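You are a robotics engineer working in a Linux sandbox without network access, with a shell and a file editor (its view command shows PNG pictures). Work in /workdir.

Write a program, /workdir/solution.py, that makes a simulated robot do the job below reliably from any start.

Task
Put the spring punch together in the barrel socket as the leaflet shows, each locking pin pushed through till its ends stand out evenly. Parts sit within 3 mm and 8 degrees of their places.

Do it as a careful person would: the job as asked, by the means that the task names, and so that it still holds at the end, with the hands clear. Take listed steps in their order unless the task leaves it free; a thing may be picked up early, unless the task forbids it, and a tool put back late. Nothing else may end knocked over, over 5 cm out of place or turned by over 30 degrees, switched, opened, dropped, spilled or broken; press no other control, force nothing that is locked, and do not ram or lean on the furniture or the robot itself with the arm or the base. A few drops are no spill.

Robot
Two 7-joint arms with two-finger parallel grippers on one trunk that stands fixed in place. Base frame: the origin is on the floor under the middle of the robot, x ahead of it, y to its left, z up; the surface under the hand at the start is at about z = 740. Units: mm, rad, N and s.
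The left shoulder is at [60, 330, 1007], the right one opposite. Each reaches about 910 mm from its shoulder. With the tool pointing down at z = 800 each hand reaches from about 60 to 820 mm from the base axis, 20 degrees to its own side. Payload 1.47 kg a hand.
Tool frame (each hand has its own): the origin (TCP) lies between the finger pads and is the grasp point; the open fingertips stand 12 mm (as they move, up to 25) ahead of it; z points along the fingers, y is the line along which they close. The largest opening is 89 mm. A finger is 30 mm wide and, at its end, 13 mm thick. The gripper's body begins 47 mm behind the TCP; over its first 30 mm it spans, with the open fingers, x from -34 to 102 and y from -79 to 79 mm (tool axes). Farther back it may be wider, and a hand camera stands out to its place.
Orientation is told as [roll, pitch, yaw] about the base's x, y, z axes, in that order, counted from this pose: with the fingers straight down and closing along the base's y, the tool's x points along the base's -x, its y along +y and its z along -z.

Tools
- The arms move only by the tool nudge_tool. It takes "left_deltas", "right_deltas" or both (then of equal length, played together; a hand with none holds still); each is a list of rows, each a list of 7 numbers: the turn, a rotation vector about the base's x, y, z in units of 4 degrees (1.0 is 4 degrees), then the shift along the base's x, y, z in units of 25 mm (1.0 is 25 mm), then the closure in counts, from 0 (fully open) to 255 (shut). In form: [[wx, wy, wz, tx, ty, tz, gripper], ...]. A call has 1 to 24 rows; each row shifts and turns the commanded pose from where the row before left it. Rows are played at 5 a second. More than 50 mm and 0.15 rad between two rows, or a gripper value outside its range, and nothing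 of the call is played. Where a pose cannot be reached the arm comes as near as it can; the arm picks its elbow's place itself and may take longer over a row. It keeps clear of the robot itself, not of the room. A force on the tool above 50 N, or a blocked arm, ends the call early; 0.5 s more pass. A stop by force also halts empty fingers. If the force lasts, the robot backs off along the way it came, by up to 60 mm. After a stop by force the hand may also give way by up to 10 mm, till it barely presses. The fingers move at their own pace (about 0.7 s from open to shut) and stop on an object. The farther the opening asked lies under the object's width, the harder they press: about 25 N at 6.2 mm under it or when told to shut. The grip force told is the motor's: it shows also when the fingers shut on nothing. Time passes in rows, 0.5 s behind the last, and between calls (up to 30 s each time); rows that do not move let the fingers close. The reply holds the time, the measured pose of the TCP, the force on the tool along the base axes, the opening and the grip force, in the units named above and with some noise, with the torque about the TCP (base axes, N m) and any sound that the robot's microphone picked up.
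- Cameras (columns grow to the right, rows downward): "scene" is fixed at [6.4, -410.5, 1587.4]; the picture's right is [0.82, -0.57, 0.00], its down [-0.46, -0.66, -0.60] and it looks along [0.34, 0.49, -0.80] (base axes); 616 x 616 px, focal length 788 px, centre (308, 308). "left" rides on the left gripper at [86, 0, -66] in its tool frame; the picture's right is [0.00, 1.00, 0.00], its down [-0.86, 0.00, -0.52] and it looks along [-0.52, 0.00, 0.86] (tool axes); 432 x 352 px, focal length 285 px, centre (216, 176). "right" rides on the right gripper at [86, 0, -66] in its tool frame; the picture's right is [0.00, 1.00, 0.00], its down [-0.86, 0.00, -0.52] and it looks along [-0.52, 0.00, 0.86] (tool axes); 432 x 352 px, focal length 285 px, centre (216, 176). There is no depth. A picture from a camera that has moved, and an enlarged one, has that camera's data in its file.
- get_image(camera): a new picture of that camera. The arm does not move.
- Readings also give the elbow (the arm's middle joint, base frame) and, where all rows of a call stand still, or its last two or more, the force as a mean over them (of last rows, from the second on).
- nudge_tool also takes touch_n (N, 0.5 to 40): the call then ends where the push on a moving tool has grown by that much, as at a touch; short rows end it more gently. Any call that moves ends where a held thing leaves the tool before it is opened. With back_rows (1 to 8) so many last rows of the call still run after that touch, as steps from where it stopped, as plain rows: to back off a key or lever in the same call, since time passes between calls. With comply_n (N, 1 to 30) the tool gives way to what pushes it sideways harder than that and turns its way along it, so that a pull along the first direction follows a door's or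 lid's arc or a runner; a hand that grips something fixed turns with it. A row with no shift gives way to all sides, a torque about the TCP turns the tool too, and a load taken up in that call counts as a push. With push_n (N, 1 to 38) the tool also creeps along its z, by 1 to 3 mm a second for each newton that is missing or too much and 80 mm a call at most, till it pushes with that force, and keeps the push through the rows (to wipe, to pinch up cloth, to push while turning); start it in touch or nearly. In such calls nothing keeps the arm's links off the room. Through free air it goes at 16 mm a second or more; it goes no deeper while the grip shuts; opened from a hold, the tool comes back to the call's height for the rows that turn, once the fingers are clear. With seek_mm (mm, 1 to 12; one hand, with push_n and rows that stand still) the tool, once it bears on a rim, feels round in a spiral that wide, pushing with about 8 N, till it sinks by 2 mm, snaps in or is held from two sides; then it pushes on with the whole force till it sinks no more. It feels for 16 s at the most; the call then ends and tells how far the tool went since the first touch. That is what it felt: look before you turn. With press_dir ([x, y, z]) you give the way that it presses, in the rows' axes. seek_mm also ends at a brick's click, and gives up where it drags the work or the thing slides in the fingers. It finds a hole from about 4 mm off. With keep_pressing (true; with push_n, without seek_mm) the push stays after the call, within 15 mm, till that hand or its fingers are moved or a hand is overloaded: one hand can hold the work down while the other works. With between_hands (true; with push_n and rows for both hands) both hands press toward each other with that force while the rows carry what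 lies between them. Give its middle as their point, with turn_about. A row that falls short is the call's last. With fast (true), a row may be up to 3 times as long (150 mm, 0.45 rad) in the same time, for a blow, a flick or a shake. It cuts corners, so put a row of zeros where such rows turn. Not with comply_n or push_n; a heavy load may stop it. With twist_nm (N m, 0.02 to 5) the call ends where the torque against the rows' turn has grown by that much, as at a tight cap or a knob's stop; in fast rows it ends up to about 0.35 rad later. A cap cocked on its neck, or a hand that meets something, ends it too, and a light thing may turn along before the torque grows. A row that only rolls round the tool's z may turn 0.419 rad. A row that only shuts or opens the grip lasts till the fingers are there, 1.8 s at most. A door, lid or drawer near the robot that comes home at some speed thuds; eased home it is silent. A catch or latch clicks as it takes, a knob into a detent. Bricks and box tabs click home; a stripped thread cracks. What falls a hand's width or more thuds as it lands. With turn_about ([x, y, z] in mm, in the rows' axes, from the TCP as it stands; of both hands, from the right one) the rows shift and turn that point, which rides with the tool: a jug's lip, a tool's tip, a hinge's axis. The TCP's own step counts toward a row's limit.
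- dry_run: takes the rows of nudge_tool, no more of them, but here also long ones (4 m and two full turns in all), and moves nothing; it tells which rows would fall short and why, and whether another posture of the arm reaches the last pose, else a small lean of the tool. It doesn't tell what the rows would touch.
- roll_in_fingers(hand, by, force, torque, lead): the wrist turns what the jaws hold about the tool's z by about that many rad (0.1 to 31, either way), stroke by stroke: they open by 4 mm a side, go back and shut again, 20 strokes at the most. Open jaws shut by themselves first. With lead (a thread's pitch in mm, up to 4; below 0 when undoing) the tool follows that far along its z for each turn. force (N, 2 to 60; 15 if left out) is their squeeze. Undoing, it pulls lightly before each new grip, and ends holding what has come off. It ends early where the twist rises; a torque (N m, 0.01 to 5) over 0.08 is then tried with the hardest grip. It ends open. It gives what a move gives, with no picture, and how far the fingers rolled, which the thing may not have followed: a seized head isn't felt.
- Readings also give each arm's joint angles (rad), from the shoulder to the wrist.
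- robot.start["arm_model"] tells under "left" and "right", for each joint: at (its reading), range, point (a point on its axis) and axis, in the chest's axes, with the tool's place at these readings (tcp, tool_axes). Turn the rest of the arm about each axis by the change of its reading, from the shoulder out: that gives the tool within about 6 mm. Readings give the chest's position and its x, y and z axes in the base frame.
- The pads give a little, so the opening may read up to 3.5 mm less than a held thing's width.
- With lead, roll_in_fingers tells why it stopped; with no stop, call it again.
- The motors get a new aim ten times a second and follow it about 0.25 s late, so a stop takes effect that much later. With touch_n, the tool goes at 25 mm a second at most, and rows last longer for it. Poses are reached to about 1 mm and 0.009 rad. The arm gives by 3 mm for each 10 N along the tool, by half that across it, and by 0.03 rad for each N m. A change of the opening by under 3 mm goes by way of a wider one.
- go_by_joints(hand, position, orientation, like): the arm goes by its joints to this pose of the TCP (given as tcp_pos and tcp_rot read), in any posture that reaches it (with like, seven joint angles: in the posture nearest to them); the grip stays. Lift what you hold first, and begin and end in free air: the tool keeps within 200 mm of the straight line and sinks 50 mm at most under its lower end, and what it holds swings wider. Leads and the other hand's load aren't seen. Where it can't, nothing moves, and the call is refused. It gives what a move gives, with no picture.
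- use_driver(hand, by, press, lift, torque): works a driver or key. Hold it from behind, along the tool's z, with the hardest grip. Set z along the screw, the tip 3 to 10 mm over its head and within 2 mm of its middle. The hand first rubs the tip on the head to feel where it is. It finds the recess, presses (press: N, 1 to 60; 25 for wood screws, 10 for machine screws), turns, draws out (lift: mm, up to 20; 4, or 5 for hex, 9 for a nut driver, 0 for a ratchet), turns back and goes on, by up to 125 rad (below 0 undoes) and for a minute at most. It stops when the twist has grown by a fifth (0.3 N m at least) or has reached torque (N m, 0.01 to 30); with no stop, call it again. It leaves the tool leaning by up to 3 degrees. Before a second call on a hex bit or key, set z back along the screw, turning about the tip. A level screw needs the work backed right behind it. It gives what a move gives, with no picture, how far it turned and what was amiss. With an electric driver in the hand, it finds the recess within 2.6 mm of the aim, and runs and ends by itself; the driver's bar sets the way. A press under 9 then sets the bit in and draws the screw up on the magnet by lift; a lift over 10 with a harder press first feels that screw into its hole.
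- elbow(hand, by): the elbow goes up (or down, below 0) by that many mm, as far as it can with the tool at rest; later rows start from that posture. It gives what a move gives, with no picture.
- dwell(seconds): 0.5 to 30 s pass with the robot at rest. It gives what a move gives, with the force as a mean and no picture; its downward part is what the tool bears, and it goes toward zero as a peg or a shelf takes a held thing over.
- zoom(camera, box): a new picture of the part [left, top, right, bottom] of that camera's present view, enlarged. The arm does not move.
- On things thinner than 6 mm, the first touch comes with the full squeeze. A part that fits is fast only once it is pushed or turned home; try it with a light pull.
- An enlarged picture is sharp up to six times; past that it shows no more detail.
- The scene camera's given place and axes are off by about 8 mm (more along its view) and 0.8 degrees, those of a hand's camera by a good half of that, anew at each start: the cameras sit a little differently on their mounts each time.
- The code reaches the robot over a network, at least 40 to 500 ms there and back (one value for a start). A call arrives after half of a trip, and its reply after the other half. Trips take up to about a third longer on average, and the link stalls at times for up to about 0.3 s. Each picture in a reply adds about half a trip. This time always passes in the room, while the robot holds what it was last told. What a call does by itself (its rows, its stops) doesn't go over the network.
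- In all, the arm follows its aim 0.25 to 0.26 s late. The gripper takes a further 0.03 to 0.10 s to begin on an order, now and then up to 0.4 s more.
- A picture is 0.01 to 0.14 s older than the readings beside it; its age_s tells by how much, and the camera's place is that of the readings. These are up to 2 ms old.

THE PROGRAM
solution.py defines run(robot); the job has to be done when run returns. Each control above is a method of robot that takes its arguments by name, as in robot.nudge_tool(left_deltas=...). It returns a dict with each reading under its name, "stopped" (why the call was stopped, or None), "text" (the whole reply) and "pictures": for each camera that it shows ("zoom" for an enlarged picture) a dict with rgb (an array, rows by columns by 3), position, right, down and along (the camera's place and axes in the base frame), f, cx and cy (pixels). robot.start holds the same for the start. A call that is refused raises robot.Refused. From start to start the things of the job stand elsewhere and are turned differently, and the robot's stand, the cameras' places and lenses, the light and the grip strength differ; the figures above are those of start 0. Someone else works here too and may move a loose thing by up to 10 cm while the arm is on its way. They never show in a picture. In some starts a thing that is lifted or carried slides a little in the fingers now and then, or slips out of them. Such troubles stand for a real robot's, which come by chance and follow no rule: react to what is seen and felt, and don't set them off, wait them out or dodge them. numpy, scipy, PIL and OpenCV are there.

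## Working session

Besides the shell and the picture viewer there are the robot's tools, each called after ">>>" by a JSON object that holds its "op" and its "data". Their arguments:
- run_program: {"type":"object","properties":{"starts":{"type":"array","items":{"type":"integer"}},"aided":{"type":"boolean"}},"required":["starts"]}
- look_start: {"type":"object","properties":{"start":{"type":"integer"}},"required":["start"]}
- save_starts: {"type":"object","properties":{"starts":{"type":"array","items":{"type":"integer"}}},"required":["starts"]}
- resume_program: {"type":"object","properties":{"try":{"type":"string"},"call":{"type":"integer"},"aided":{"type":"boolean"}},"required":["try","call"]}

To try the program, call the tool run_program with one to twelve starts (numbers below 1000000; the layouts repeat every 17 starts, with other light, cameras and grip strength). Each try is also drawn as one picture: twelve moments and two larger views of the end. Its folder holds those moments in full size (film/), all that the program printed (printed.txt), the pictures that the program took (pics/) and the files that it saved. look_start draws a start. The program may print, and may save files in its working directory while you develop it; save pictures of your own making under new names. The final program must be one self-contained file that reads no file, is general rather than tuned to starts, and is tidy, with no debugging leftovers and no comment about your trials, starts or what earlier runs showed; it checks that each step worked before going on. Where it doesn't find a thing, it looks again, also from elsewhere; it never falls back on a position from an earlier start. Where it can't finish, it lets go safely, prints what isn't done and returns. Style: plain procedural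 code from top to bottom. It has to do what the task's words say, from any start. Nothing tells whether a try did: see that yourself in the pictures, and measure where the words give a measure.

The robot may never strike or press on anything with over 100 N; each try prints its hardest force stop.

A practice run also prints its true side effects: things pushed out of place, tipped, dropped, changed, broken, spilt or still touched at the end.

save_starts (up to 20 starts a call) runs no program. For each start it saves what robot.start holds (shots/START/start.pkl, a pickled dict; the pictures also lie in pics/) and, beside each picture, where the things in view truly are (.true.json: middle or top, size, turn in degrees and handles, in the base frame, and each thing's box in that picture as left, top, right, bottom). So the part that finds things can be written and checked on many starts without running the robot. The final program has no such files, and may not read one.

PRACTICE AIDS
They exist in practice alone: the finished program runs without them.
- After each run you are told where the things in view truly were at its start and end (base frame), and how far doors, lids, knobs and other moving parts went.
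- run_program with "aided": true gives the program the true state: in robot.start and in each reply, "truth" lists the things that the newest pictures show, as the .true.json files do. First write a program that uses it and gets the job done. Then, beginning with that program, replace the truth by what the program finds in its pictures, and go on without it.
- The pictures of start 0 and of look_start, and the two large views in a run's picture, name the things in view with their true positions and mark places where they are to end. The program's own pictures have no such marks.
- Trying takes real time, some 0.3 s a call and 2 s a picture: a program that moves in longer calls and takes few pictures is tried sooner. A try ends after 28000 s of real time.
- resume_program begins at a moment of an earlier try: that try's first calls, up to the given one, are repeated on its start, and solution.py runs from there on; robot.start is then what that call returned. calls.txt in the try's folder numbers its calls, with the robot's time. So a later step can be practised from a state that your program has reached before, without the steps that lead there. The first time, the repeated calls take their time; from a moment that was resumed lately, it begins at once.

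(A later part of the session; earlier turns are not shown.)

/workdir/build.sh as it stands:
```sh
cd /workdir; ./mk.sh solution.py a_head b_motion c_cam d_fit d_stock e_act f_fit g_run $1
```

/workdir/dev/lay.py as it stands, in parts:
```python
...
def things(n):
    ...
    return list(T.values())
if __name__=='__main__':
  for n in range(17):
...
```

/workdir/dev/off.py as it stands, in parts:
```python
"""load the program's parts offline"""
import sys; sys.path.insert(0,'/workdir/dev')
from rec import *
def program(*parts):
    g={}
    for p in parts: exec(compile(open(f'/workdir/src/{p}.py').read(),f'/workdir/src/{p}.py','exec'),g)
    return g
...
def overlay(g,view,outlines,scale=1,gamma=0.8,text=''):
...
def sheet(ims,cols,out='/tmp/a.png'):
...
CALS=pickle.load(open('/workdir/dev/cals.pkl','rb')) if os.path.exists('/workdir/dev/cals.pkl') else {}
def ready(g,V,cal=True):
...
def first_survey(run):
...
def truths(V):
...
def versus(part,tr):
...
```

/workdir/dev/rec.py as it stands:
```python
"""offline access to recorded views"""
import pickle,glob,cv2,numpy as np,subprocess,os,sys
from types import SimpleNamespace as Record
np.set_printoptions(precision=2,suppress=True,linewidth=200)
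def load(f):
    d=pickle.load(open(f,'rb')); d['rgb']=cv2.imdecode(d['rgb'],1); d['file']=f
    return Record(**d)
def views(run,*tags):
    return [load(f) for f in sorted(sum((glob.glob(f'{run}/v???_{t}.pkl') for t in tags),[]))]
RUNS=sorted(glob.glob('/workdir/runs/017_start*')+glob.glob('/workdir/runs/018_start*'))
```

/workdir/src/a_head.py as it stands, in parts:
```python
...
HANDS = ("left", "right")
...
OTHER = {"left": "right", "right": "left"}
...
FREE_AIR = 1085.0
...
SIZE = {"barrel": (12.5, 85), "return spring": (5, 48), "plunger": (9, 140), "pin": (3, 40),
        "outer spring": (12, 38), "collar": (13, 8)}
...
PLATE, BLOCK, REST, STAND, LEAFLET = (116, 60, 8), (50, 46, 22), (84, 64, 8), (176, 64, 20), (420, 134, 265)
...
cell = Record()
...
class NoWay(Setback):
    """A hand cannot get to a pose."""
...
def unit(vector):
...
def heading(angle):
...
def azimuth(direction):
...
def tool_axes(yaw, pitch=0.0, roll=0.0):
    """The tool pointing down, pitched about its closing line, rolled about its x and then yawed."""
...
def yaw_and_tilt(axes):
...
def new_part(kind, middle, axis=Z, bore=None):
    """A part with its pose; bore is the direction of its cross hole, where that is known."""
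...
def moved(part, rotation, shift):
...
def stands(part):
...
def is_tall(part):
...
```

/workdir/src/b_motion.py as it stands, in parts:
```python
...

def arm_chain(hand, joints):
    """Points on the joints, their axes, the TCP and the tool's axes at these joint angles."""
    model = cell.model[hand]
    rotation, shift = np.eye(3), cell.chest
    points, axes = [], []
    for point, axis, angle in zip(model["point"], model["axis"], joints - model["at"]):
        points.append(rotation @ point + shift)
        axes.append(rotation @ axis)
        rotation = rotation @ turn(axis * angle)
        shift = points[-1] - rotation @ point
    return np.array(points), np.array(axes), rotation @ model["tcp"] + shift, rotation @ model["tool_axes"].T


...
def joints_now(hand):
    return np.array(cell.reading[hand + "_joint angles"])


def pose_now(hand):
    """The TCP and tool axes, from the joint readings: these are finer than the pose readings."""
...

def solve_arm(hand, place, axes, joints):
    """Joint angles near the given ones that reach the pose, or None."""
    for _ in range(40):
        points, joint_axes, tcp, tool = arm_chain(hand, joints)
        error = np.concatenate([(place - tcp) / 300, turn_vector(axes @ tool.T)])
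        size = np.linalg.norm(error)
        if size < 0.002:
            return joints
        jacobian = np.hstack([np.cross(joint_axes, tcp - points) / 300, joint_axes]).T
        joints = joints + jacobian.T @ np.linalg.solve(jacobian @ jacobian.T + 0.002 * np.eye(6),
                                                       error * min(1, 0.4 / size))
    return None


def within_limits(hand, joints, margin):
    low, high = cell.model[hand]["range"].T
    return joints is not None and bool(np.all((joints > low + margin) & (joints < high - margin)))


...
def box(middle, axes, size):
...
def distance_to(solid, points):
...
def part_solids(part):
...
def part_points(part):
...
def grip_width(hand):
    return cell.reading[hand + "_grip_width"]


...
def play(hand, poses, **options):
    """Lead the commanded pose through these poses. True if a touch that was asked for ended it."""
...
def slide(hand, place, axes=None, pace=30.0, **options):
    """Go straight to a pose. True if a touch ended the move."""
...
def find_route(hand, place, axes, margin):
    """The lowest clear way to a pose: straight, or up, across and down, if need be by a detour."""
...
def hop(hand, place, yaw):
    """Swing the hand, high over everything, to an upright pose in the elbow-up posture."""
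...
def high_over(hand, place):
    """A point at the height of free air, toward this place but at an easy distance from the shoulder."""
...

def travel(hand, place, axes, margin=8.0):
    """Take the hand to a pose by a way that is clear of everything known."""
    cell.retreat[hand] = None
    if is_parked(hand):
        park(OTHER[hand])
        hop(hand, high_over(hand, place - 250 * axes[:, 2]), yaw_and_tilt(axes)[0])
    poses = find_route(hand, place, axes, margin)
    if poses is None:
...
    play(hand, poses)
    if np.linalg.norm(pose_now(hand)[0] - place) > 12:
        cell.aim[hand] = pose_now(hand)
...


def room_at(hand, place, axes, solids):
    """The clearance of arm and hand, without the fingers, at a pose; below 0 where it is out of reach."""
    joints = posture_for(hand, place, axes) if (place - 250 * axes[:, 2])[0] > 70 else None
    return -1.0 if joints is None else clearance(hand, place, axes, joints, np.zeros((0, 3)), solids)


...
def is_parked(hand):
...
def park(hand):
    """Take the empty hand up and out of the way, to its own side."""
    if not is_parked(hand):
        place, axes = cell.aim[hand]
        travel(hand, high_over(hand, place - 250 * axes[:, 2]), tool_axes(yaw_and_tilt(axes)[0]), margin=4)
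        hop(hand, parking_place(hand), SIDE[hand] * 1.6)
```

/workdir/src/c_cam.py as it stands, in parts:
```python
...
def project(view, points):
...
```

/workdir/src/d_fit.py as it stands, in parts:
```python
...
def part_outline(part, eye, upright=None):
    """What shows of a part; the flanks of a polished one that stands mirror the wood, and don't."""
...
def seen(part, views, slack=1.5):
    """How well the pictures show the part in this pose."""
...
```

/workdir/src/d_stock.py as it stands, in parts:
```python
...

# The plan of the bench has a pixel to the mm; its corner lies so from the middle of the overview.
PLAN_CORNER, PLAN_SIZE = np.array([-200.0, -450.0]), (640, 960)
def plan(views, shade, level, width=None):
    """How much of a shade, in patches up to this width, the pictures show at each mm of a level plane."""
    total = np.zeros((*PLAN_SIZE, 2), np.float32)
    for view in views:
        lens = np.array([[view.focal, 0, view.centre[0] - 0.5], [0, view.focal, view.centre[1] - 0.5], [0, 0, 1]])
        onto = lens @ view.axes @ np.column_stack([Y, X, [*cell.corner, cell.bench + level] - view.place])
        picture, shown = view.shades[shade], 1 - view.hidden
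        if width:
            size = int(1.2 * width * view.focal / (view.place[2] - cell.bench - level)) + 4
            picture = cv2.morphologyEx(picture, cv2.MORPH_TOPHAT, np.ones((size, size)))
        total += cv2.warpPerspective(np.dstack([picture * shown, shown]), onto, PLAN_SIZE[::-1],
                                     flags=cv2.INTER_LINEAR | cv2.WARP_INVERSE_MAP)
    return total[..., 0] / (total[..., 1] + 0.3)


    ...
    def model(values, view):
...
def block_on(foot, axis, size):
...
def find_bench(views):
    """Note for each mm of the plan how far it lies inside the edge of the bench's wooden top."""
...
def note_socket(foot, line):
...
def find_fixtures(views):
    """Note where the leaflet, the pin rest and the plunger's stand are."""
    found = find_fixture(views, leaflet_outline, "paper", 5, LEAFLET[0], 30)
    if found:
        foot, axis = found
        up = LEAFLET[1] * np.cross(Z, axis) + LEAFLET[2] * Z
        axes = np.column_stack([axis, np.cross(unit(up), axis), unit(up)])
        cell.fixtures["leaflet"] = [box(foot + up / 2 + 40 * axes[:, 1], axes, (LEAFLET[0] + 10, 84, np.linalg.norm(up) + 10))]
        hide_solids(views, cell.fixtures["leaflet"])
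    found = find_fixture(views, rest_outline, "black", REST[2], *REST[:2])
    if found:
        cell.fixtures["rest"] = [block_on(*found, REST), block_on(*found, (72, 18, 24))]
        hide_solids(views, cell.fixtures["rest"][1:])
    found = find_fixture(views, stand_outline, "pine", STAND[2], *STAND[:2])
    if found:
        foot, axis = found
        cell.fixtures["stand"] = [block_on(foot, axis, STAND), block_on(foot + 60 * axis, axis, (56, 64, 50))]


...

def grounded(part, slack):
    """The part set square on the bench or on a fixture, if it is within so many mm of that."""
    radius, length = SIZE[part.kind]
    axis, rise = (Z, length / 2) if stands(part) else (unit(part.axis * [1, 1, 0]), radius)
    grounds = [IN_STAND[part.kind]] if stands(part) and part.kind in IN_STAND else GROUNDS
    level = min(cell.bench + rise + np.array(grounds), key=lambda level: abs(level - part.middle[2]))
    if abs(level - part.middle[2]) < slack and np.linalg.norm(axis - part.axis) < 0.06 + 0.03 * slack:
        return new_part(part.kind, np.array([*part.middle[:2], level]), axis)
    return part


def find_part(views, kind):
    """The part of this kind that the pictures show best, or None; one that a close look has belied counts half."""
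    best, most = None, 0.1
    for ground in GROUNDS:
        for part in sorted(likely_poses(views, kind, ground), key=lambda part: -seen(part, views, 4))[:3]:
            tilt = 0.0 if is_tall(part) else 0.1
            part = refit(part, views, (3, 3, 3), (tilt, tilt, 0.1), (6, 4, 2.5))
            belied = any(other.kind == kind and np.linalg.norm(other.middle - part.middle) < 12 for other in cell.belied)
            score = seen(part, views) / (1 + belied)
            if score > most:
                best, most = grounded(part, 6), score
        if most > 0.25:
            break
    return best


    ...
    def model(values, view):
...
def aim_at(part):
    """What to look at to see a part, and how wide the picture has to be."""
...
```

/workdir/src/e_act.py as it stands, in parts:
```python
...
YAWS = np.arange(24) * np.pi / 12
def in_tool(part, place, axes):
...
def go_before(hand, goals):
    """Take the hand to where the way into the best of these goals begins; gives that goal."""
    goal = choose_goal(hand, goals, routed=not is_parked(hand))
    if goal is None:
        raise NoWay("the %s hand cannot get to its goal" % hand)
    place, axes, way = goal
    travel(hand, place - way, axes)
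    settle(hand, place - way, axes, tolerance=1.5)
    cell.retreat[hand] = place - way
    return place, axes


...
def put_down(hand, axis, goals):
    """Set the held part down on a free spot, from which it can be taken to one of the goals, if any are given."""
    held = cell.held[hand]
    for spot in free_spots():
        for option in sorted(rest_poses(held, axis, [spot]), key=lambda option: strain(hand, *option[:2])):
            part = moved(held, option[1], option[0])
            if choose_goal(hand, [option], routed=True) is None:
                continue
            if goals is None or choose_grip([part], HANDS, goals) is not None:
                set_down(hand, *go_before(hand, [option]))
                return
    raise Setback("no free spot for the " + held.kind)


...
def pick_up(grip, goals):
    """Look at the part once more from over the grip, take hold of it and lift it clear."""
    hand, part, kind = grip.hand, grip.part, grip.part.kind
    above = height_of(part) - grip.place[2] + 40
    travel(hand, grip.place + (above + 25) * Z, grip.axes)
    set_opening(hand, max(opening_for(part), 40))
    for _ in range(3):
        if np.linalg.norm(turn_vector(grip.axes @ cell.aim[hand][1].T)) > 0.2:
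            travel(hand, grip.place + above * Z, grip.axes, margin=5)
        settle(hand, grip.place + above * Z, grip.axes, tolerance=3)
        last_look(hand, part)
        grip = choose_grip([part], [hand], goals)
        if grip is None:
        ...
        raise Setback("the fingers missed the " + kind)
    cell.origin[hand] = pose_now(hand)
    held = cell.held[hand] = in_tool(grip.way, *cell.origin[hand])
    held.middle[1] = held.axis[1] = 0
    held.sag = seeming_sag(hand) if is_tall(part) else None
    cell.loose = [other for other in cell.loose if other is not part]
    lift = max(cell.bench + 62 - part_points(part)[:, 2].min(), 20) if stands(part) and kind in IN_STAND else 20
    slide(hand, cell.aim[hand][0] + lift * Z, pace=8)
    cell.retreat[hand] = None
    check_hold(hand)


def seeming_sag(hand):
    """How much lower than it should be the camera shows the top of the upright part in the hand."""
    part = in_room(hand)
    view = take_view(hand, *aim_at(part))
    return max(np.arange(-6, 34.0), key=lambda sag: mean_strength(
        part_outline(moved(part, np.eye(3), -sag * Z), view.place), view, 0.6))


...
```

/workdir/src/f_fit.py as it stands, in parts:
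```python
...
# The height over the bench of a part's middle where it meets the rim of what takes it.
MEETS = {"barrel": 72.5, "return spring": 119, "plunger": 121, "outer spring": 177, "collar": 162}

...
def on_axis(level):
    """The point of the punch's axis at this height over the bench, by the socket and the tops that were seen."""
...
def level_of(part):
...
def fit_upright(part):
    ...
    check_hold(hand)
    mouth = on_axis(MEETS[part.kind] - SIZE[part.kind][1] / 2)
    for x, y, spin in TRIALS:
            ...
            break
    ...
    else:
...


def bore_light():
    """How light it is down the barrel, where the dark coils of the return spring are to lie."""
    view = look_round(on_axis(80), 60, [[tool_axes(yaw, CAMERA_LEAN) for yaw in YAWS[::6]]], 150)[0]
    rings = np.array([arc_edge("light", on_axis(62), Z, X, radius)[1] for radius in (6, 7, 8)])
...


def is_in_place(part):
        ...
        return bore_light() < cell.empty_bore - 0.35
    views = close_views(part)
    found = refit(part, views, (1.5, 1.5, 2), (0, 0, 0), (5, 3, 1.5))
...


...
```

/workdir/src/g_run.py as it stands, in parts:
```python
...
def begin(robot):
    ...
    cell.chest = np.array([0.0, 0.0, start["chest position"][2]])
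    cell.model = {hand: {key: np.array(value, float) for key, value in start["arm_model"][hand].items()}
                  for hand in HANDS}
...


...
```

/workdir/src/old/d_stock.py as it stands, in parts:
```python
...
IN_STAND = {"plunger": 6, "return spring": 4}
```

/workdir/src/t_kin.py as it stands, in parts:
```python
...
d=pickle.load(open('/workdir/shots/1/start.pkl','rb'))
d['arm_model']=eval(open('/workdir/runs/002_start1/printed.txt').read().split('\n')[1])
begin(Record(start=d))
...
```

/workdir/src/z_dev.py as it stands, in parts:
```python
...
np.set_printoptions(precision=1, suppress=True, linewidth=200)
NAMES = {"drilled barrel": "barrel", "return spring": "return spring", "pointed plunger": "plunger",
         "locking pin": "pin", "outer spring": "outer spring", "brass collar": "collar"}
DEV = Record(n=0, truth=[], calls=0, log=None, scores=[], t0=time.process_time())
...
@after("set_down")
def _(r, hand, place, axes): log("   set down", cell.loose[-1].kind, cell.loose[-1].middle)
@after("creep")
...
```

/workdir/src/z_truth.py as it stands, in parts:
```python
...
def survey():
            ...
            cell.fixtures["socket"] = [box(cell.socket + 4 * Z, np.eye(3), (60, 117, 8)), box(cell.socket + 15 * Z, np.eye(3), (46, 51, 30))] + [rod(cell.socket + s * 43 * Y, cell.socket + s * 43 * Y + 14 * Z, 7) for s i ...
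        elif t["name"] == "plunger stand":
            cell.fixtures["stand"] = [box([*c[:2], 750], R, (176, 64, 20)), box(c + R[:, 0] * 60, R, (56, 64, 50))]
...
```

```bash
cd /workdir && sed -i 's/mouth = on_axis(MEETS\[part.kind\] - SIZE\[part.kind\]\[1\] \/ 2)/mouth = on_axis(MEETS[part.kind])/' src/f_fit.py && cat > dev/fake.py <<'E'
"""kinematic stand-in of the robot for planner tests: ./py dev/fake.py layouts   (perception is stubbed by the truth)"""
import sys,pickle,json,glob,os,numpy as np,time,cv2
sys.path.insert(0,'/workdir/dev'); from lay import things
np.set_printoptions(precision=1,suppress=True,linewidth=200)
PARTS='a_head b_motion c_cam d_fit d_stock e_act f_fit g_run'.split()
NAMES = {"drilled barrel": "barrel", "return spring": "return spring", "pointed plunger": "plunger","locking pin": "pin", "outer spring": "outer spring", "brass collar": "collar"}
def simulate(n,edit=None,verbose=False,prefit=0):
    os.chdir('/workdir'); G={}
    for p in PARTS: exec(compile(open(f'/workdir/src/{p}.py').read(),f'/workdir/src/{p}.py','exec'),G)
    g=type('g',(),{k:staticmethod(v) if callable(v) else v for k,v in G.items() if k[0]!='_'}); cell=G['cell']; Z=g.Z
    d=pickle.load(open(f'shots/{n}/start.pkl','rb')); d['arm_model']=eval(open('runs/002_start1/printed.txt').read().split('\n')[1])
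    T=[t for t in things(n) if abs(t['centre'][1])<480]; W=[]
    for t in T:
        if t['name'] in NAMES:
            kind=NAMES[t['name']]; yaw,tilt=np.radians([t['yaw'],t['tilt']])
            axis=g.heading(yaw) if kind=='pin' else g.heading(yaw-np.pi/2)*np.sin(tilt)+Z*np.cos(tilt)
            p=g.grounded.__call__ if 0 else g.new_part(kind,np.array(t['centre'],float),axis,g.heading(yaw) if kind in g.DRILLED and tilt<.5 else None)
            if not any(q.kind==kind and np.linalg.norm(q.middle-p.middle)<3 for q in W): W.append(p)
    c=np.array([t for t in T if t['name']=='pin rest'][0]['centre'],float); socket=np.array([c[0]-9.7,c[1]+150.4,740])
    if edit: edit(g,W,socket)
    count=dict(calls=0,pics=0,nolook=0)
    class R:
        class Refused(Exception): pass
        start=d
        def __init__(s): s.r={k:v for k,v in d.items() if k!='pictures'}; s.r['text']=''; s.cmd={}; s.hold={}
        def pic(s,key):
            count['pics']+=1; return {'pictures':{key:dict(rgb=np.zeros((2,2,3),np.uint8),f=285,cx=216,cy=176)}}
        def get_image(s,camera): return s.pic(camera)
        def zoom(s,camera,box): assert 0<=box[0]<box[2]<=432 and 0<=box[1]<box[3]<=352,box; return s.pic('zoom')
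        def dwell(s,seconds): s.r['time_s']+=seconds+.3; count['calls']+=1; return dict(s.r)
        def go_by_joints(s,hand,position,orientation,like):
            s.r[hand+'_joint angles']=like; s.cmd.pop(hand,None); s.r['time_s']+=3; count['calls']+=1; return dict(s.r)
        def nudge_tool(s,**kw):
            count['calls']+=1
            h='left' if 'left_deltas' in kw else 'right'; q=np.array(s.r[h+'_joint angles'])
            if h not in s.cmd: s.cmd[h]=G['arm_chain'](h,q)[2:]
            p,A=s.cmd[h]
            for row in kw[h+'_deltas']:
                assert np.linalg.norm(row[:3])*np.radians(4)<=.15 and np.linalg.norm(row[3:6])<=2,row
                p=p+np.array(row[3:6])*25; A=G['turn'](np.array(row[:3])*np.radians(4))@A
                q2=G['solve_arm'](h,p,A,q)
                if not G['within_limits'](h,q2,0): print('  FAKE: short',h,p,q2)
                if q2 is not None: q=q2
                s.r['time_s']+=.2
            s.r['time_s']+=.9
            s.cmd[h]=(p,A); s.r[h+'_joint angles']=q.tolist(); w=max(0,88.9-.35*row[6])
            if row[6]<255:
                if h in s.hold:
                    t=s.hold.pop(h)[0]; u=g.grounded(t,8); t.middle,t.axis=u.middle,u.axis
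                    if g.is_tall(t) and t.bore is None: t.bore=g.heading(1.)
            elif h not in s.hold:
                for t in W:
                    k=g.in_tool(t,p,A)
                    if min(g.distance_to(so,np.array([[x,0,z] for x in(-15,-12,0,12) for z in (15,22,24)])).min() for so in g.part_solids(k))<1:
                        s.hold[h]=(t,k); break
            if h in s.hold:
                t,k=s.hold[h]; w=2*g.SIZE[k.kind][0]; u=g.moved(k,A,p); t.middle,t.axis,t.bore=u.middle,u.axis,u.bore
            s.r[h+'_grip_width']=w; s.r['stopped']=None
            return dict(s.r)
    def nearest(part): return min((q for q in W if q.kind==part.kind),key=lambda q:np.linalg.norm(q.middle-part.middle))
    def take_stock(views):
        cell.inland=np.maximum(0,np.arange(g.PLAN_SIZE[0])+cell.corner[0]-(socket[0]-105))[:,None]*np.ones(g.PLAN_SIZE[1])
        for t in T:
            c=np.array([*t['centre'][:2],740.]); a=g.heading(np.radians(t['yaw']))
            if t['name']=='pin rest': a=np.cross(Z,a); cell.fixtures['rest']=[g.block_on(c,a,g.REST),g.block_on(c,a,(72,18,24))]
            if t['name']=='plunger stand': cell.fixtures['stand']=[g.block_on(c,a,g.STAND),g.block_on(c+60*a,a,(56,64,50))]
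            if t['name']=='leaflet':
                foot=c-96*np.cross(Z,a); up=134*np.cross(Z,a)+265*Z; axes=np.column_stack([a,np.cross(g.unit(up),a),g.unit(up)])
                cell.fixtures['leaflet']=[g.box(foot+up/2+40*axes[:,1],axes,(430,84,np.linalg.norm(up)+10))]
        cell.loose=[g.grounded(g.new_part(p.kind,p.middle.copy(),p.axis),3) for p in W if np.linalg.norm((p.middle-socket)[:2])>12]
        if verbose: print('  views',len(views))
        return True
    def examine(part):
        if not part.examined:
            if len(G['close_views'](part))<3: print('  few views',part.kind)
            q=nearest(part); part.bore=q.bore if g.is_tall(part) else None; part.examined=True
    def is_in_place(part):
        q=nearest(part)
        if part.kind=='pin':
            if len(G['look_round'](g.on_axis(g.level_of(part)),95,[[g.tool_axes(cell.line+s)] for s in(-np.pi/2,np.pi/2)],190))<2: print('  few pin views')
            if np.linalg.norm((q.middle-socket)[:2])<14 and q.middle[2]>800 and abs(q.middle[2]-part.middle[2])<5:
                e=getattr(q,'e',3.); q.e=0; part.middle=g.on_axis(g.level_of(part))+e*g.Y; return True
            return False
        if part.kind!='return spring' and len(G['close_views'](part))<3: print('  few views fitted',part.kind)
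        part.bore=q.bore
        return np.linalg.norm((q.middle-socket)[:2])<5
    def calibrate(views,give,reaches):
        if verbose or give==4 and len(views)<8: print('  cal views',len(views))
        return 1
    G.update(develop=lambda v:v,take_stock=take_stock,examine=examine,is_in_place=is_in_place,calibrate=calibrate,find_bench=lambda v:0,
             find_fixture=lambda views,*a:(socket,g.Y),last_look=lambda h,p:G['take_view'](h,*g.aim_at(p)),seeming_sag=lambda h:0,
             bore_light=lambda:len(G['look_round'](g.on_axis(80),60,[[g.tool_axes(y,g.CAMERA_LEAN) for y in g.YAWS[::6]]],150)))
    def spy(name,f):
        inner=G[name]
        def outer(*a,**k): r=inner(*a,**k); f(r,*a); return r
        G[name]=outer
    spy('overview',lambda r,m:len(r)<12 and print('  overview',len(r)))
    if verbose: spy('pick_up',lambda r,grip,goals:print('  picked',grip.hand,grip.part.kind,cell.held[grip.hand].middle,cell.held[grip.hand].axis))
    spy('set_down',lambda r,*a:print('  set down',cell.loose[-1].kind,cell.loose[-1].middle-socket))
    t=time.time(); r=R(); print('#### layout',n); G['run'](r); print('  cpu',round(time.time()-t),'t',round(r.r['time_s']),count,flush=True)
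    return G
if __name__=='__main__':
    for n in map(int,sys.argv[1:]): simulate(n,verbose=len(sys.argv)==2)
E
./py dev/fake.py 0
```

```text
#### layout 0
  cal views 6
  cal views 6
  views 12
  cal views 9
  cal views 9
  cal views 18
  views 12
  picked left barrel [-0.   0.  31.5] [ 0.  0. -1.]
  picked left return spring [-5.2  0.  33.5] [ 0.5  0.  -0.9]
  picked left plunger [-0.1  0.  58.9] [ 0.  0. -1.]
  picked left pin [28.   0.  20.9] [1. 0. 0.]
Setback: the pin is not in its place
  views 12
  picked right pin [28.   0.  20.9] [ 1.  0. -0.]
Setback: the pin is not in its place
  views 12
  picked right pin [28.   0.  20.9] [1. 0. 0.]
Setback: the pin is not in its place
  views 12
  picked right pin [28.   0.  20.9] [ 1.  0. -0.]
Setback: the pin is not in its place
  views 12
  picked right pin [28.   0.  20.9] [ 1.  0. -0.]
Setback: the pin is not in its place
  views 12
  picked right pin [28.   0.  20.9] [ 1.  0. -0.]
Setback: the pin is not in its place
  views 12
  picked right pin [28.   0.  20.9] [ 1.  0. -0.]
Setback: the pin is not in its place
  views 12
  picked right pin [28.   0.  20.9] [1. 0. 0.]
Setback: the pin is not in its place
Not done: fit the pin (step 4); fit the outer spring (step 5); fit the collar (step 6); fit the pin (step 7); check the lower pin
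  cpu 20 t 1531 {'calls': 921, 'pics': 219, 'nolook': 0}
```

```bash
cd /workdir && python3 - <<'E'
p='dev/fake.py'; s=open(p).read()
s=s.replace("elif h not in s.hold:","elif h not in s.hold and s.r[h+'_grip_width']>1:")
open(p,'w').write(s)
E
(./py dev/fake.py 0 1 2 3 4 5 6 7 8 > /tmp/f1.txt 2>&1 &) ; ./py dev/fake.py 9 10 11 12 13 14 15 16 > /tmp/f2.txt 2>&1; sleep 15; cat /tmp/f1.txt /tmp/f2.txt
```

```text
#### layout 0
The punch is assembled.
  cpu 11 t 692 {'calls': 415, 'pics': 81, 'nolook': 0}
#### layout 1
  cal views 7
  set down pin [110. 120.   3.]
Setback: no clear way for the left hand
The punch is assembled.
  cpu 18 t 808 {'calls': 482, 'pics': 98, 'nolook': 0}
#### layout 2
  set down barrel [140.  120.   12.5]
  set down barrel [140.  120.   36.5]
Setback: the fingers missed the collar
Setback: the fingers missed the collar
Setback: the fingers missed the collar
Setback: the fingers missed the collar
Setback: the fingers missed the collar
Setback: the fingers missed the collar
Setback: the fingers missed the collar
Setback: the fingers missed the collar
Not done: fit the collar (step 6); fit the pin (step 7); check the lower pin
  cpu 25 t 1331 {'calls': 806, 'pics': 211, 'nolook': 0}
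#### layout 3
  cal views 7
  set down pin [200. 210.  -3.]
Setback: the pin is not in its place
Setback: the pin is not to be seen
  few pin views
Setback: the pin is not to be seen
  few pin views
Setback: the pin is not to be seen
  few pin views
Setback: the pin is not to be seen
  few pin views
Setback: the pin is not to be seen
  few pin views
Setback: the pin is not to be seen
  few pin views
Setback: the pin is not to be seen
Not done: fit the pin (step 7); check the lower pin
  cpu 15 t 1149 {'calls': 687, 'pics': 170, 'nolook': 0}
#### layout 4
The punch is assembled.
  cpu 10 t 713 {'calls': 422, 'pics': 79, 'nolook': 0}
#### layout 5
  set down collar [140.  -0.  -2.]
  set down pin [ 19.9 269.9  -3. ]
  set down pin [140.   0.   3.]
The punch is assembled.
  cpu 13 t 839 {'calls': 501, 'pics': 92, 'nolook': 0}
#### layout 6
  set down barrel [200.  210.   36.5]
  set down pin [80. 90. -3.]
The punch is assembled.
  cpu 14 t 807 {'calls': 475, 'pics': 88, 'nolook': 0}
#### layout 9
The punch is assembled.
  cpu 10 t 701 {'calls': 419, 'pics': 80, 'nolook': 0}
#### layout 10
  cal views 7
The punch is assembled.
  cpu 10 t 706 {'calls': 419, 'pics': 78, 'nolook': 0}
#### layout 11
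The punch is assembled.
  cpu 9 t 703 {'calls': 418, 'pics': 79, 'nolook': 0}
#### layout 12
  set down pin [-10. 210.  -3.]
The punch is assembled.
  cpu 11 t 760 {'calls': 451, 'pics': 83, 'nolook': 0}
#### layout 13
The punch is assembled.
  cpu 13 t 690 {'calls': 413, 'pics': 80, 'nolook': 0}
#### layout 14
  cal views 6
Setback: neither camera gets a view
Setback: no clear way for the left hand
Setback: no clear way for the left hand
Setback: no clear way for the left hand
Setback: no clear way for the left hand
Setback: no clear way for the left hand
Setback: no clear way for the left hand
Setback: no clear way for the left hand
Setback: no clear way for the left hand
Setback: no clear way for the left hand
Setback: no clear way for the left hand
Setback: no clear way for the left hand
Setback: no clear way for the left hand
Setback: no clear way for the left hand
Setback: no clear way for the left hand
Setback: no clear way for the left hand
Not done: make room round the socket; fit the barrel (step 1); fit the return spring (step 2); fit the plunger (step 3); fit the pin (step 4); fit the outer spring (step 5); fit the collar (step 6); fit the pin (step 7); check the lower pin
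  cpu 23 t 175 {'calls': 109, 'pics': 38, 'nolook': 0}
#### layout 15
  set down pin [170. 210.   3.]
The punch is assembled.
  cpu 10 t 739 {'calls': 445, 'pics': 84, 'nolook': 0}
#### layout 16
The punch is assembled.
  cpu 8 t 718 {'calls': 429, 'pics': 81, 'nolook': 0}
```

```bash
cd /workdir && python3 - <<'E'
p='dev/fake.py'; s=open(p).read()
s=s.replace("""                p=p+np.array(row[3:6])*25; A=""","""                if 'touch_n' in kw and h in s.hold and row[5]<0:
                    low=g.part_points(g.moved(s.hold[h][1],A,p))[:,2].min()
                    if low+row[5]*25<740: row=list(row); row[5]=(740-low)/25; stop='as much as was asked'
                p=p+np.array(row[3:6])*25; A=""").replace("            p,A=s.cmd[h]\n","            p,A=s.cmd[h]; stop=None\n").replace("s.r['stopped']=None","s.r['stopped']=stop").replace("                s.r['time_s']+=.2\n","                s.r['time_s']+=.2\n                if stop: break\n")
s=s.replace("            p=g.grounded","            if kind=='collar' and t['tilt']>8: axis=g.heading(np.radians(-68))*np.sin(tilt)+Z*np.cos(tilt)\n            p=g.grounded")
s=s.replace("    t=time.time(); r=R()","""    inner_persist=G['persist']
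    def persist(task,*a):
        def w(*a,again):
            try: task(*a,again=again)
            except g.Setback as e:
                import traceback; print('   ',' < '.join(f.name for f in traceback.extract_tb(e.__traceback__)[::-1]),[ (h,g.pose_now(h)[0],np.degrees(g.yaw_and_tilt(g.pose_now(h)[1])[0]).round(),np.array(g.joints_now(h))) for h in g.HANDS if not g.is_parked(h)]); raise
        return inner_persist(w,*a)
    G['persist']=persist
    t=time.time(); r=R()""")
open(p,'w').write(s)
E
./py dev/fake.py 14 2>&1 | head -20;  ./py dev/fake.py 1 2 3
```

```text
#### layout 14
  cal views 6
  cal views 6
  views 12
  cal views 8
  cal views 6
  cal views 14
  views 12
    look_round < close_views < examine < make_room < w [('left', array([532.4,  40.5, 860.7]), np.float64(180.0), array([ 0.3,  0.6,  0.6,  1.7,  2.1, -0.8, -1.6]))]
Setback: neither camera gets a view
Setback: no clear way for the left hand
Setback: no clear way for the left hand
Setback: no clear way for the left hand
Setback: no clear way for the left hand
Setback: no clear way for the left hand
Setback: no clear way for the left hand
Setback: no clear way for the left hand
    travel < park < clear_hands < w [('left', array([532.4,  40.5, 860.7]), np.float64(180.0), array([ 0.3,  0.6,  0.6,  1.7,  2.1, -0.8, -1.6]))]
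Setback: no clear way for the left hand
Setback: no clear way for the left hand
#### layout 1
  cal views 7
  set down pin [110. 120.   3.]
    travel < pick_up < take < fit_upright < do_step < w [('left', array([345.3,  66.1, 963.1]), np.float64(150.0), array([ 3. ,  0.4, -2.4,  2.3,  0.3,  1.1, -0. ]))]
Setback: no clear way for the left hand
The punch is assembled.
  cpu 15 t 803 {'calls': 479, 'pics': 98, 'nolook': 0}
#### layout 2
  set down barrel [140.  120.   12.5]
  set down barrel [140.  120.   42.5]
    pick_up < take < fit_upright < do_step < w [('right', array([ 483.2, -133.3,  766.7]), np.float64(-45.0), array([ 0.1,  0.4,  0.2,  2.2,  0.3,  0.6, -2.3]))]
Setback: the fingers missed the collar
    pick_up < take < fit_upright < do_step < w [('right', array([ 483.2, -133.3,  766.8]), np.float64(-45.0), array([-0.8,  0.9,  1.2,  2.2, -0.9,  0.8, -1.5]))]
Setback: the fingers missed the collar
    pick_up < take < fit_upright < do_step < w [('right', array([ 483.2, -133.3,  766.8]), np.float64(-45.0), array([-0.8,  0.9,  1.2,  2.2, -0.8,  0.7, -1.5]))]
Setback: the fingers missed the collar
    pick_up < take < fit_upright < do_step < w [('right', array([ 483.2, -133.3,  766.8]), np.float64(-45.0), array([-0.8,  0.8,  1.1,  2.2, -0.7,  0.7, -1.5]))]
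Setback: the fingers missed the collar
    pick_up < take < fit_upright < do_step < w [('right', array([ 483.2, -133.3,  766.8]), np.float64(-45.0), array([-0.8,  0.9,  1.2,  2.2, -0.8,  0.8, -1.5]))]
Setback: the fingers missed the collar
    pick_up < take < fit_upright < do_step < w [('right', array([ 483.2, -133.3,  766.8]), np.float64(-45.0), array([-0.8,  0.8,  1.1,  2.2, -0.8,  0.7, -1.5]))]
Setback: the fingers missed the collar
    pick_up < take < fit_upright < do_step < w [('right', array([ 483.2, -133.3,  766.8]), np.float64(-45.0), array([-0.8,  0.9,  1.2,  2.2, -0.8,  0.8, -1.5]))]
Setback: the fingers missed the collar
    pick_up < take < fit_upright < do_step < w [('right', array([ 483.2, -133.3,  766.8]), np.float64(-45.0), array([-0.8,  0.9,  1.2,  2.2, -0.8,  0.8, -1.5]))]
Setback: the fingers missed the collar
Not done: fit the collar (step 6); fit the pin (step 7); check the lower pin
  cpu 23 t 1319 {'calls': 811, 'pics': 211, 'nolook': 0}
#### layout 3
  cal views 7
  set down pin [200. 210.   3.]
The punch is assembled.
  cpu 12 t 765 {'calls': 450, 'pics': 82, 'nolook': 0}
```

```bash
cd /workdir && python3 - <<'E'
p='src/b_motion.py'; s=open(p).read()
a=s.index('def travel('); b=s.index('def room_at')
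s=s[:a]+'''def rise(hand):
    """Take the empty hand up into free air; straight up, if no way is known to be clear."""
    place, axes = cell.aim[hand]
    poses = find_route(hand, high_over(hand, place - 250 * axes[:, 2]), tool_axes(yaw_and_tilt(axes)[0]), 4)
    if poses is None:
        slide(hand, np.array([*place[:2], FREE_AIR]), touch_n=15)
    else:
        play(hand, poses)


def travel(hand, place, axes, margin=8.0, afresh=False):
    """Take the hand to a pose by a clear way; afresh, or if there is none, an empty one starts from free air."""
    cell.retreat[hand] = None
    poses = None if afresh or is_parked(hand) else find_route(hand, place, axes, margin)
    if poses is None and cell.held[hand] is None:
        if is_parked(hand):
            park(OTHER[hand])
        else:
            rise(hand)
        hop(hand, high_over(hand, place - 250 * axes[:, 2]), yaw_and_tilt(axes)[0])
        poses = find_route(hand, place, axes, margin)
    if poses is None:
        raise NoWay("no clear way for the %s hand" % hand)
    play(hand, poses)
    if np.linalg.norm(pose_now(hand)[0] - place) > 12:
        cell.aim[hand] = pose_now(hand)
        raise NoWay("the %s hand fell short" % hand)


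'''+s[b:]
s=s.replace('''    if not is_parked(hand):
        place, axes = cell.aim[hand]
        travel(hand, high_over(hand, place - 250 * axes[:, 2]), tool_axes(yaw_and_tilt(axes)[0]), margin=4)
''','''    cell.retreat[hand] = None
    if not is_parked(hand):
        rise(hand)
''')
s=s.replace('''    low, high = cell.model[hand]["range"].T
    return joints is not None and bool(np.all((joints > low + margin) & (joints < high - margin)))''','''    """Whether the joints keep this margin from their stops, and the wrist from being stretched straight."""
    low, high = cell.model[hand]["range"].T
    return joints is not None and all((joints > low + margin) & (joints < high - margin)) and joints[5] > 3 * margin''')
open(p,'w').write(s)
p='src/e_act.py'; s=open(p).read()
s=s.replace("routed=not is_parked(hand)","routed=cell.held[hand] is not None").replace("travel(hand, grip.place + (above + 25) * Z, grip.axes)","travel(hand, grip.place + (above + 25) * Z, grip.axes, afresh=True)")
open(p,'w').write(s)
p='dev/fake.py'; s=open(p).read()
s=s.replace("                for t in W:\n                    k=","                for t in sorted(W,key=lambda t:-g.SIZE[t.kind][0]):\n                    k=")
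open(p,'w').write(s)
E
python3 -c "
m=eval(open('/workdir/runs/002_start1/printed.txt').read().split('\n')[1]); print(m['left']['range'])"
(./py dev/fake.py 0 1 2 3 4 5 6 7 8 > /tmp/f1.txt 2>&1 &) ; ./py dev/fake.py 9 10 11 12 13 14 15 16 > /tmp/f2.txt 2>&1; sleep 35; cat /tmp/f1.txt /tmp/f2.txt | cut -c1-250
```

```text
[[-3.05433, 3.05433], [-2.02458, 2.05949], [-3.05433, 3.05433], [-0.05236, 3.15905], [-3.05433, 3.05433], [-1.65806, 3.10669], [-3.05433, 3.05433]]
#### layout 0
The punch is assembled.
  cpu 10 t 715 {'calls': 428, 'pics': 80, 'nolook': 0}
#### layout 1
  cal views 7
  set down pin [110. 120.   3.]
The punch is assembled.
  cpu 16 t 769 {'calls': 454, 'pics': 83, 'nolook': 0}
#### layout 2
  set down barrel [140.  120.   12.5]
  set down barrel [140.  120.   42.5]
The punch is assembled.
  cpu 16 t 832 {'calls': 490, 'pics': 88, 'nolook': 0}
#### layout 3
  cal views 7
  set down pin [200. 210.   3.]
The punch is assembled.
  cpu 14 t 781 {'calls': 459, 'pics': 82, 'nolook': 0}
#### layout 4
The punch is assembled.
  cpu 11 t 731 {'calls': 429, 'pics': 79, 'nolook': 0}
#### layout 5
  set down collar [140.  -0.   4.]
  set down pin [ 20. 270.   3.]
  set down pin [140.   0.   3.]
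The punch is assembled.
  cpu 14 t 855 {'calls': 510, 'pics': 92, 'nolook': 0}
#### layout 6
  cal views 7
  set down barrel [200.  210.   42.5]
  set down pin [80.  90.1  3. ]
The punch is assembled.
  cpu 17 t 825 {'calls': 489, 'pics': 87, 'nolook': 0}
#### layout 7
  cal views 7
  set down pin [200. 180.   3.]
The punch is assembled.
  cpu 13 t 766 {'calls': 452, 'pics': 82, 'nolook': 0}
#### layout 9
The punch is assembled.
  cpu 10 t 728 {'calls': 429, 'pics': 80, 'nolook': 0}
#### layout 10
  cal views 7
The punch is assembled.
  cpu 11 t 724 {'calls': 428, 'pics': 78, 'nolook': 0}
#### layout 11
The punch is assembled.
  cpu 10 t 712 {'calls': 427, 'pics': 79, 'nolook': 0}
#### layout 12
  cal views 7
  set down pin [-10. 210.   3.]
The punch is assembled.
  cpu 12 t 771 {'calls': 458, 'pics': 82, 'nolook': 0}
#### layout 13
The punch is assembled.
  cpu 13 t 718 {'calls': 429, 'pics': 79, 'nolook': 0}
#### layout 14
  cal views 7
  set down collar [140. -30.   4.]
  few views collar
The punch is assembled.
  cpu 14 t 831 {'calls': 483, 'pics': 92, 'nolook': 0}
#### layout 15
  set down pin [170. 210.   3.]
The punch is assembled.
  cpu 11 t 764 {'calls': 456, 'pics': 84, 'nolook': 0}
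#### layout 16
The punch is assembled.
  cpu 10 t 739 {'calls': 440, 'pics': 80, 'nolook': 0}
```

```bash
cd /workdir && tail -3 /tmp/f1.txt; cat > /tmp/s1.py <<'E'
from off import *
import time
g=program(*'a_head b_motion c_cam d_fit d_stock e_act f_fit g_run'.split()); globals().update({k:v for k,v in g.items() if k[0]!='_'})
cell.bench=740.
for run in [RUNS[int(i)] for i in sys.argv[1:]] or RUNS:
    t0=time.time(); cell.fixtures={}; cell.fitted=[]; cell.belied=[]; cell.mount={h:np.zeros(6) for h in HANDS}
    far=ready(g,first_survey(run),cal=False); tr=truths(far); s=CALS[run,'left'][6:9]
    cell.corner=s[:2]+PLAN_CORNER+[13,-50]
    find_bench(far); f=find_fixture(far,socket_outline,'green',8,116,60); note_socket(f[0],azimuth(f[1])%np.pi); o=run[-8:]+' %s'%(f[0]-s)[:2].round()
    for h in HANDS: o+=' %.2f'%calibrate([v for v in far if v.hand==h],0,(12,8,5))
    take_stock(far); o+=' rough '+' '.join('%.0f'%np.linalg.norm(versus(p,tr)[0]) for p in cell.loose)
    cell.mount={h:np.zeros(6) for h in HANDS}
    near=ready(g,views(run,'cal'),cal=False)
    for h in HANDS[::-1]: o+=' %.2f'%calibrate([v for v in near if v.hand==h],4,(12,8,5,3))
    o+=' %.2f'%calibrate(near,2,(2.5,1.5)); o+=' %s'%(cell.socket-s)[:2]
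    S=[]; inner=g['find_part']
    def fp(V,k):
        p=inner(V,k); S.append(p and seen(p,V)); return p
    g['find_part']=fp; take_stock(far); g['find_part']=inner
    o+=' | '+' '.join('%s %.0f/%.2f'%(p.kind[:3],np.linalg.norm(versus(p,tr)[0]),sc) for p,sc in zip(cell.loose,[x for x in S if x is not None]))
    print(o,len(cell.fixtures),'%.0fs'%(time.time()-t0),flush=True)
E
(./py /tmp/s1.py 0 1 2 3 4 5 6 7 8 > /tmp/f1.txt 2>&1 &) ; ./py /tmp/s1.py 9 10 11 12 13 14 15 16 17 > /tmp/f2.txt 2>&1; sleep 20; cat /tmp/f1.txt /tmp/f2.txt | cut -c1-250
```

```text
  set down pin [170.  149.9   3. ]
Not done: fit the pin (step 7); check the lower pin
  cpu 25 t 1561 {'calls': 882, 'pics': 196, 'nolook': 0}
7_start0 [2. 4.] 0.47 0.46 rough 4 5 7 5 5 5 5 0.80 0.70 0.80 [-0.03 -0.49] | bar 2/0.65 plu 1/0.67 col 8/0.53 out 1/0.39 pin 8/0.62 pin 8/0.60 ret 2/0.49 5 43s
7_start1 [-0. -4.] 0.14 0.44 rough 4 3 3 4 3 3 4 0.78 0.72 0.79 [0.01 0.11] | bar 1/0.62 plu 1/0.55 col 2/0.49 out 1/0.42 pin 1/0.67 pin 1/0.63 ret 1/0.42 5 41s
7_start2 [-3.  3.] 0.18 0.41 rough 5 3 4 3 4 4 3 0.73 0.76 0.77 [-0.01  0.44] | bar 7/0.17 plu 1/0.65 col 4/0.54 out 2/0.29 pin 1/0.61 pin 1/0.54 ret 1/0.40 5 46s
7_start3 [-4.  0.] 0.18 0.42 rough 4 4 3 4 4 4 4 0.75 0.76 0.78 [-0.04 -0.2 ] | bar 1/0.64 plu 1/0.69 col 8/0.50 out 1/0.39 pin 0/0.60 pin 2/0.44 ret 1/0.57 5 34s
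7_start5 [ 2. -2.] 0.17 0.43 rough 2 2 3 2 2 2 2 0.73 0.72 0.76 [-0.2   0.21] | bar 1/0.67 plu 0/0.68 col 3/0.61 out 1/0.48 pin 2/0.66 pin 2/0.65 ret 1/0.57 5 31s
7_start6 [-0.  2.] 0.36 0.40 rough 2 2 3 2 1 3 3 0.73 0.68 0.72 [-0.05  0.02] | bar 1/0.49 plu 0/0.62 col 2/0.47 out 1/0.43 pin 2/0.60 pin 1/0.26 ret 2/0.47 5 30s
start106 [-1. -1.] 0.40 0.45 rough 1 2 3 1 2 2 2 0.72 0.71 0.76 [-0.03  0.06] | bar 1/0.72 plu 1/0.62 col 2/0.50 out 1/0.24 pin 3/0.64 pin 3/0.59 ret 2/0.27 5 30s
start108 [-2.  2.] 0.41 0.45 rough 2 3 3 2 2 3 2 0.74 0.74 0.75 [-0.12  0.  ] | bar 2/0.66 plu 2/0.68 col 2/0.57 out 3/0.42 pin 2/0.63 pin 3/0.37 ret 2/0.53 5 32s
start109 [-1. -2.] 0.41 0.45 rough 3 2 2 2 3 2 3 0.75 0.78 0.80 [ 0.12 -0.03] | bar 3/0.53 plu 2/0.70 col 1/0.57 out 2/0.39 pin 3/0.72 pin 2/0.63 ret 189/0.30 5 28s
start110 [-3.  3.] 0.19 0.42 rough 5 4 5 5 5 5 4 0.75 0.75 0.79 [0.14 0.13] | bar 1/0.66 plu 1/0.63 col 8/0.56 out 2/0.36 pin 1/0.53 pin 1/0.58 ret 2/0.42 5 42s
start111 [-11.   6.] 0.14 0.40 rough 11 11 11 11 14 14 11 0.71 0.72 0.74 [0.19 0.29] | bar 2/0.62 plu 2/0.59 col 9/0.56 out 8/0.30 pin 1/0.65 pin 8/0.48 ret 3/0.54 5 40s
start112 [-3. -4.] 0.18 0.40 rough 5 5 5 5 5 6 5 0.73 0.75 0.78 [ 0.25 -0.11] | bar 1/0.66 plu 1/0.72 col 0/0.56 out 3/0.38 pin 2/0.70 pin 3/0.63 ret 1/0.54 5 39s
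start113 [3. 5.] 0.16 0.45 rough 6 6 7 7 6 6 7 0.79 0.72 0.78 [-0.32  0.07] | bar 9/0.50 plu 1/0.69 col 8/0.56 out 2/0.34 pin 1/0.65 pin 2/0.64 ret 1/0.45 5 35s
start114 [ 3. -1.] 0.40 0.43 rough 3 3 3 3 4 3 3 0.74 0.78 0.79 [ 0.   -0.14] | bar 1/0.64 plu 0/0.69 col 0/0.58 out 1/0.40 pin 0/0.62 pin 1/0.61 ret 0/0.54 5 32s
start115 [6. 6.] 0.47 0.45 rough 8 7 11 8 9 8 8 0.78 0.74 0.78 [ 0.11 -0.14] | bar 1/0.66 plu 1/0.68 col 0/0.57 out 2/0.37 pin 3/0.61 pin 2/0.65 ret 193/0.57 5 30s
start116 [-4. -4.] 0.51 0.46 rough 6 6 5 5 6 5 6 0.68 0.76 0.77 [ 0.1  -0.01] | bar 1/0.59 plu 0/0.60 col 2/0.66 out 2/0.29 pin 2/0.58 pin 2/0.51 ret 2/0.29 4 31s
start117 [ 3. -1.] 0.18 0.41 rough 3 3 5 4 4 3 3 0.72 0.77 0.79 [0.08 0.2 ] | bar 1/0.66 plu 1/0.69 col 2/0.69 out 1/0.39 pin 1/0.68 pin 0/0.56 ret 1/0.50 5 31s
start118 [5. 6.] 0.46 0.50 rough 6 5 8 8 8 7 6 0.76 0.77 0.79 [-0.22 -0.05] | bar 1/0.61 plu 1/0.69 col 2/0.53 out 1/0.37 pin 2/0.63 pin 2/0.62 ret 1/0.45 5 28s
```

```bash
cd /workdir && python3 - <<'E'
p='src/d_stock.py'; s=open(p).read()
a=s.index('def grounded'); b=s.index('def find_part')
s=s[:a]+'''def ground_under(place):
    """The height of the bench, or of the fixture that stands there."""
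    solids = [solid for name in ("socket", "rest", "stand") for solid in cell.fixtures.get(name, [])]
    return max([cell.bench] + [solid.middle[2] + solid.half[2] for solid in solids
                               if distance_to(solid, np.array([[*place[:2], solid.middle[2]]]))[0] < 0])


def grounded(part, slack):
    """The part set square on its ground or into the stand, if it is within so many mm of that."""
    radius, length = SIZE[part.kind]
    axis, rise = (Z, length / 2) if stands(part) else (unit(part.axis * [1, 1, 0]), radius)
    ground = ground_under(part.middle)
    if stands(part) and part.kind in IN_STAND and ground >= cell.bench + STAND[2]:
        ground = cell.bench + IN_STAND[part.kind]
    if abs(ground + rise - part.middle[2]) < slack and np.linalg.norm(axis - part.axis) < 0.06 + 0.03 * slack:
        return new_part(part.kind, np.array([*part.middle[:2], ground + rise]), axis)
    return part


'''+s[b:]
open(p,'w').write(s)
E
cat > /tmp/s2.py <<'E'
from off import *
g=program(*'a_head b_motion c_cam d_fit d_stock e_act f_fit g_run'.split()); globals().update({k:v for k,v in g.items() if k[0]!='_'})
cell.bench=740.; ims=[]
for run in [RUNS[int(i)] for i in sys.argv[1:]]:
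    cell.fixtures={}; cell.fitted=[]; cell.belied=[]; cell.mount={h:CALS[run,h][:6] for h in HANDS}
    far=ready(g,first_survey(run)); tr=truths(far); s=CALS[run,'left'][6:9]
    cell.corner=s[:2]+PLAN_CORNER; note_socket(s,np.pi/2); take_stock(far); print(list(cell.fixtures))
    for p in cell.loose:
        e=versus(p,tr)[0]; print(p.kind,p.middle,p.axis,e)
        if np.linalg.norm(e)>6:
            for v in sorted(far,key=lambda v:-seen(p,[v]))[:3]:
                c=project(v,p.middle); im=overlay(g,v,[part_outline(p,v.place)],scale=4,text=' '); im=np.pad(im,((200,200),(200,200),(0,0)))
                x,y=(np.clip(c,0,[432,352])*4).astype(int); ims.append(im[y:y+400,x:x+400])
sheet(ims,3)
E
./py /tmp/s2.py 8 14; ./py dev/fake.py 8 2>&1 | cut -c1-220 | head -40
```

```text
['socket', 'unseen', 'leaflet', 'rest', 'stand']
barrel [225.37  95.76 782.5 ] [0. 0. 1.] [-0.63 -2.24  0.5 ]
plunger [379.06 106.78 816.  ] [0. 0. 1.] [-0.94 -1.22  0.  ]
collar [451.75 173.88 744.  ] [0. 0. 1.] [-0.25 -0.12  0.  ]
outer spring [ 236.47 -116.43  759.  ] [0. 0. 1.] [-0.53 -2.43  0.  ]
pin [388.64  40.69 743.  ] [-0.95  0.33 -0.  ] [-0.36 -2.31  0.  ]
pin [392.92 -69.49 743.  ] [0.98 0.19 0.  ] [-0.08 -1.49  0.  ]
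return spring [365.1  160.79 768.  ] [0. 0. 1.] [-0.9  -3.21  0.  ]
['socket', 'unseen', 'leaflet', 'rest', 'stand']
barrel [464.37  48.78 782.5 ] [0. 0. 1.] [-0.63 -0.22  0.5 ]
plunger [345.64 169.05 816.  ] [0. 0. 1.] [-1.36  0.05  0.  ]
collar [369.23  85.3  744.  ] [0. 0. 1.] [0.23 0.3  0.  ]
outer spring [426.6 -10.7 759. ] [0. 0. 1.] [-1.4 -0.7  0. ]
pin [ 300.53 -234.35  743.  ] [0.95 0.3  0.  ] [-0.47 -2.35  0.  ]
pin [296.39  77.74 743.  ] [-0.91  0.41 -0.  ] [-1.61 -1.26  0.  ]
return spring [370.06  32.11 765.19] [ 0.09 -0.05  1.  ] [   6.06 -192.89   -2.81]
#### layout 8
  cal views 6
  cal views 6
  views 12
  cal views 7
  cal views 8
  cal views 15
  views 12
  picked left barrel [-0.   0.  31.5] [ 0.  0. -1.]
  picked left return spring [-5.3  0.  33.5] [ 0.5  0.  -0.9]
  picked right plunger [-0.  0. 59.] [ 0.  0. -1.]
  picked left pin [28.   0.  20.9] [1. 0. 0.]
  picked right outer spring [-0.  0. 14.] [ 0.  0. -1.]
  picked right collar [ 0.   0.  20.5] [-0.  0. -1.]
  picked left pin [28.   0.  20.9] [1. 0. 0.]
    go_before < fit_pin < do_step < w [('left', array([208.7, -87. , 783.9]), np.float64(150.0), array([ 1.2,  0.2,  0. ,  2.3, -0. ,  0.6,  0.7]))]
Setback: the left hand cannot get to its goal
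  set down pin [-84.3   8.6   3. ]
  views 12
  picked right pin [-14.    0.   21.1] [ 1.  0. -0.]
  set down pin [170. 150.   3.]
  picked left pin [28.   0.  20.9] [1. 0. 0.]
    go_before < fit_pin < do_step < w [('left', array([467.5,  60.2, 783.9]), np.float64(135.0), array([ 0.6,  0.3,  0. ,  2.2,  0. ,  0.6, -0.2]))]
Setback: the left hand cannot get to its goal
  set down pin [170. 150.   3.]
  few pin views
  views 12
  picked left pin [28.   0.  20.9] [1. 0. 0.]
    go_before < fit_pin < do_step < w [('left', array([467.4,  60.1, 783.9]), np.float64(135.0), array([ 0.6,  0.3,  0. ,  2.2,  0. ,  0.6, -0.2]))]
Setback: the left hand cannot get to its goal
  set down pin [170.  149.9   3. ]
  few pin views
  views 12
  picked left pin [28.   0.  20.9] [1. 0. 0.]
    go_before < fit_pin < do_step < w [('left', array([467.5,  60.1, 783.9]), np.float64(135.0), array([ 0.6,  0.3,  0. ,  2.2,  0. ,  0.6, -0.2]))]
Setback: the left hand cannot get to its goal
  set down pin [170.  149.9   3. ]
  few pin views
  views 12
  picked left pin [28.   0.  20.9] [1. 0. 0.]
```

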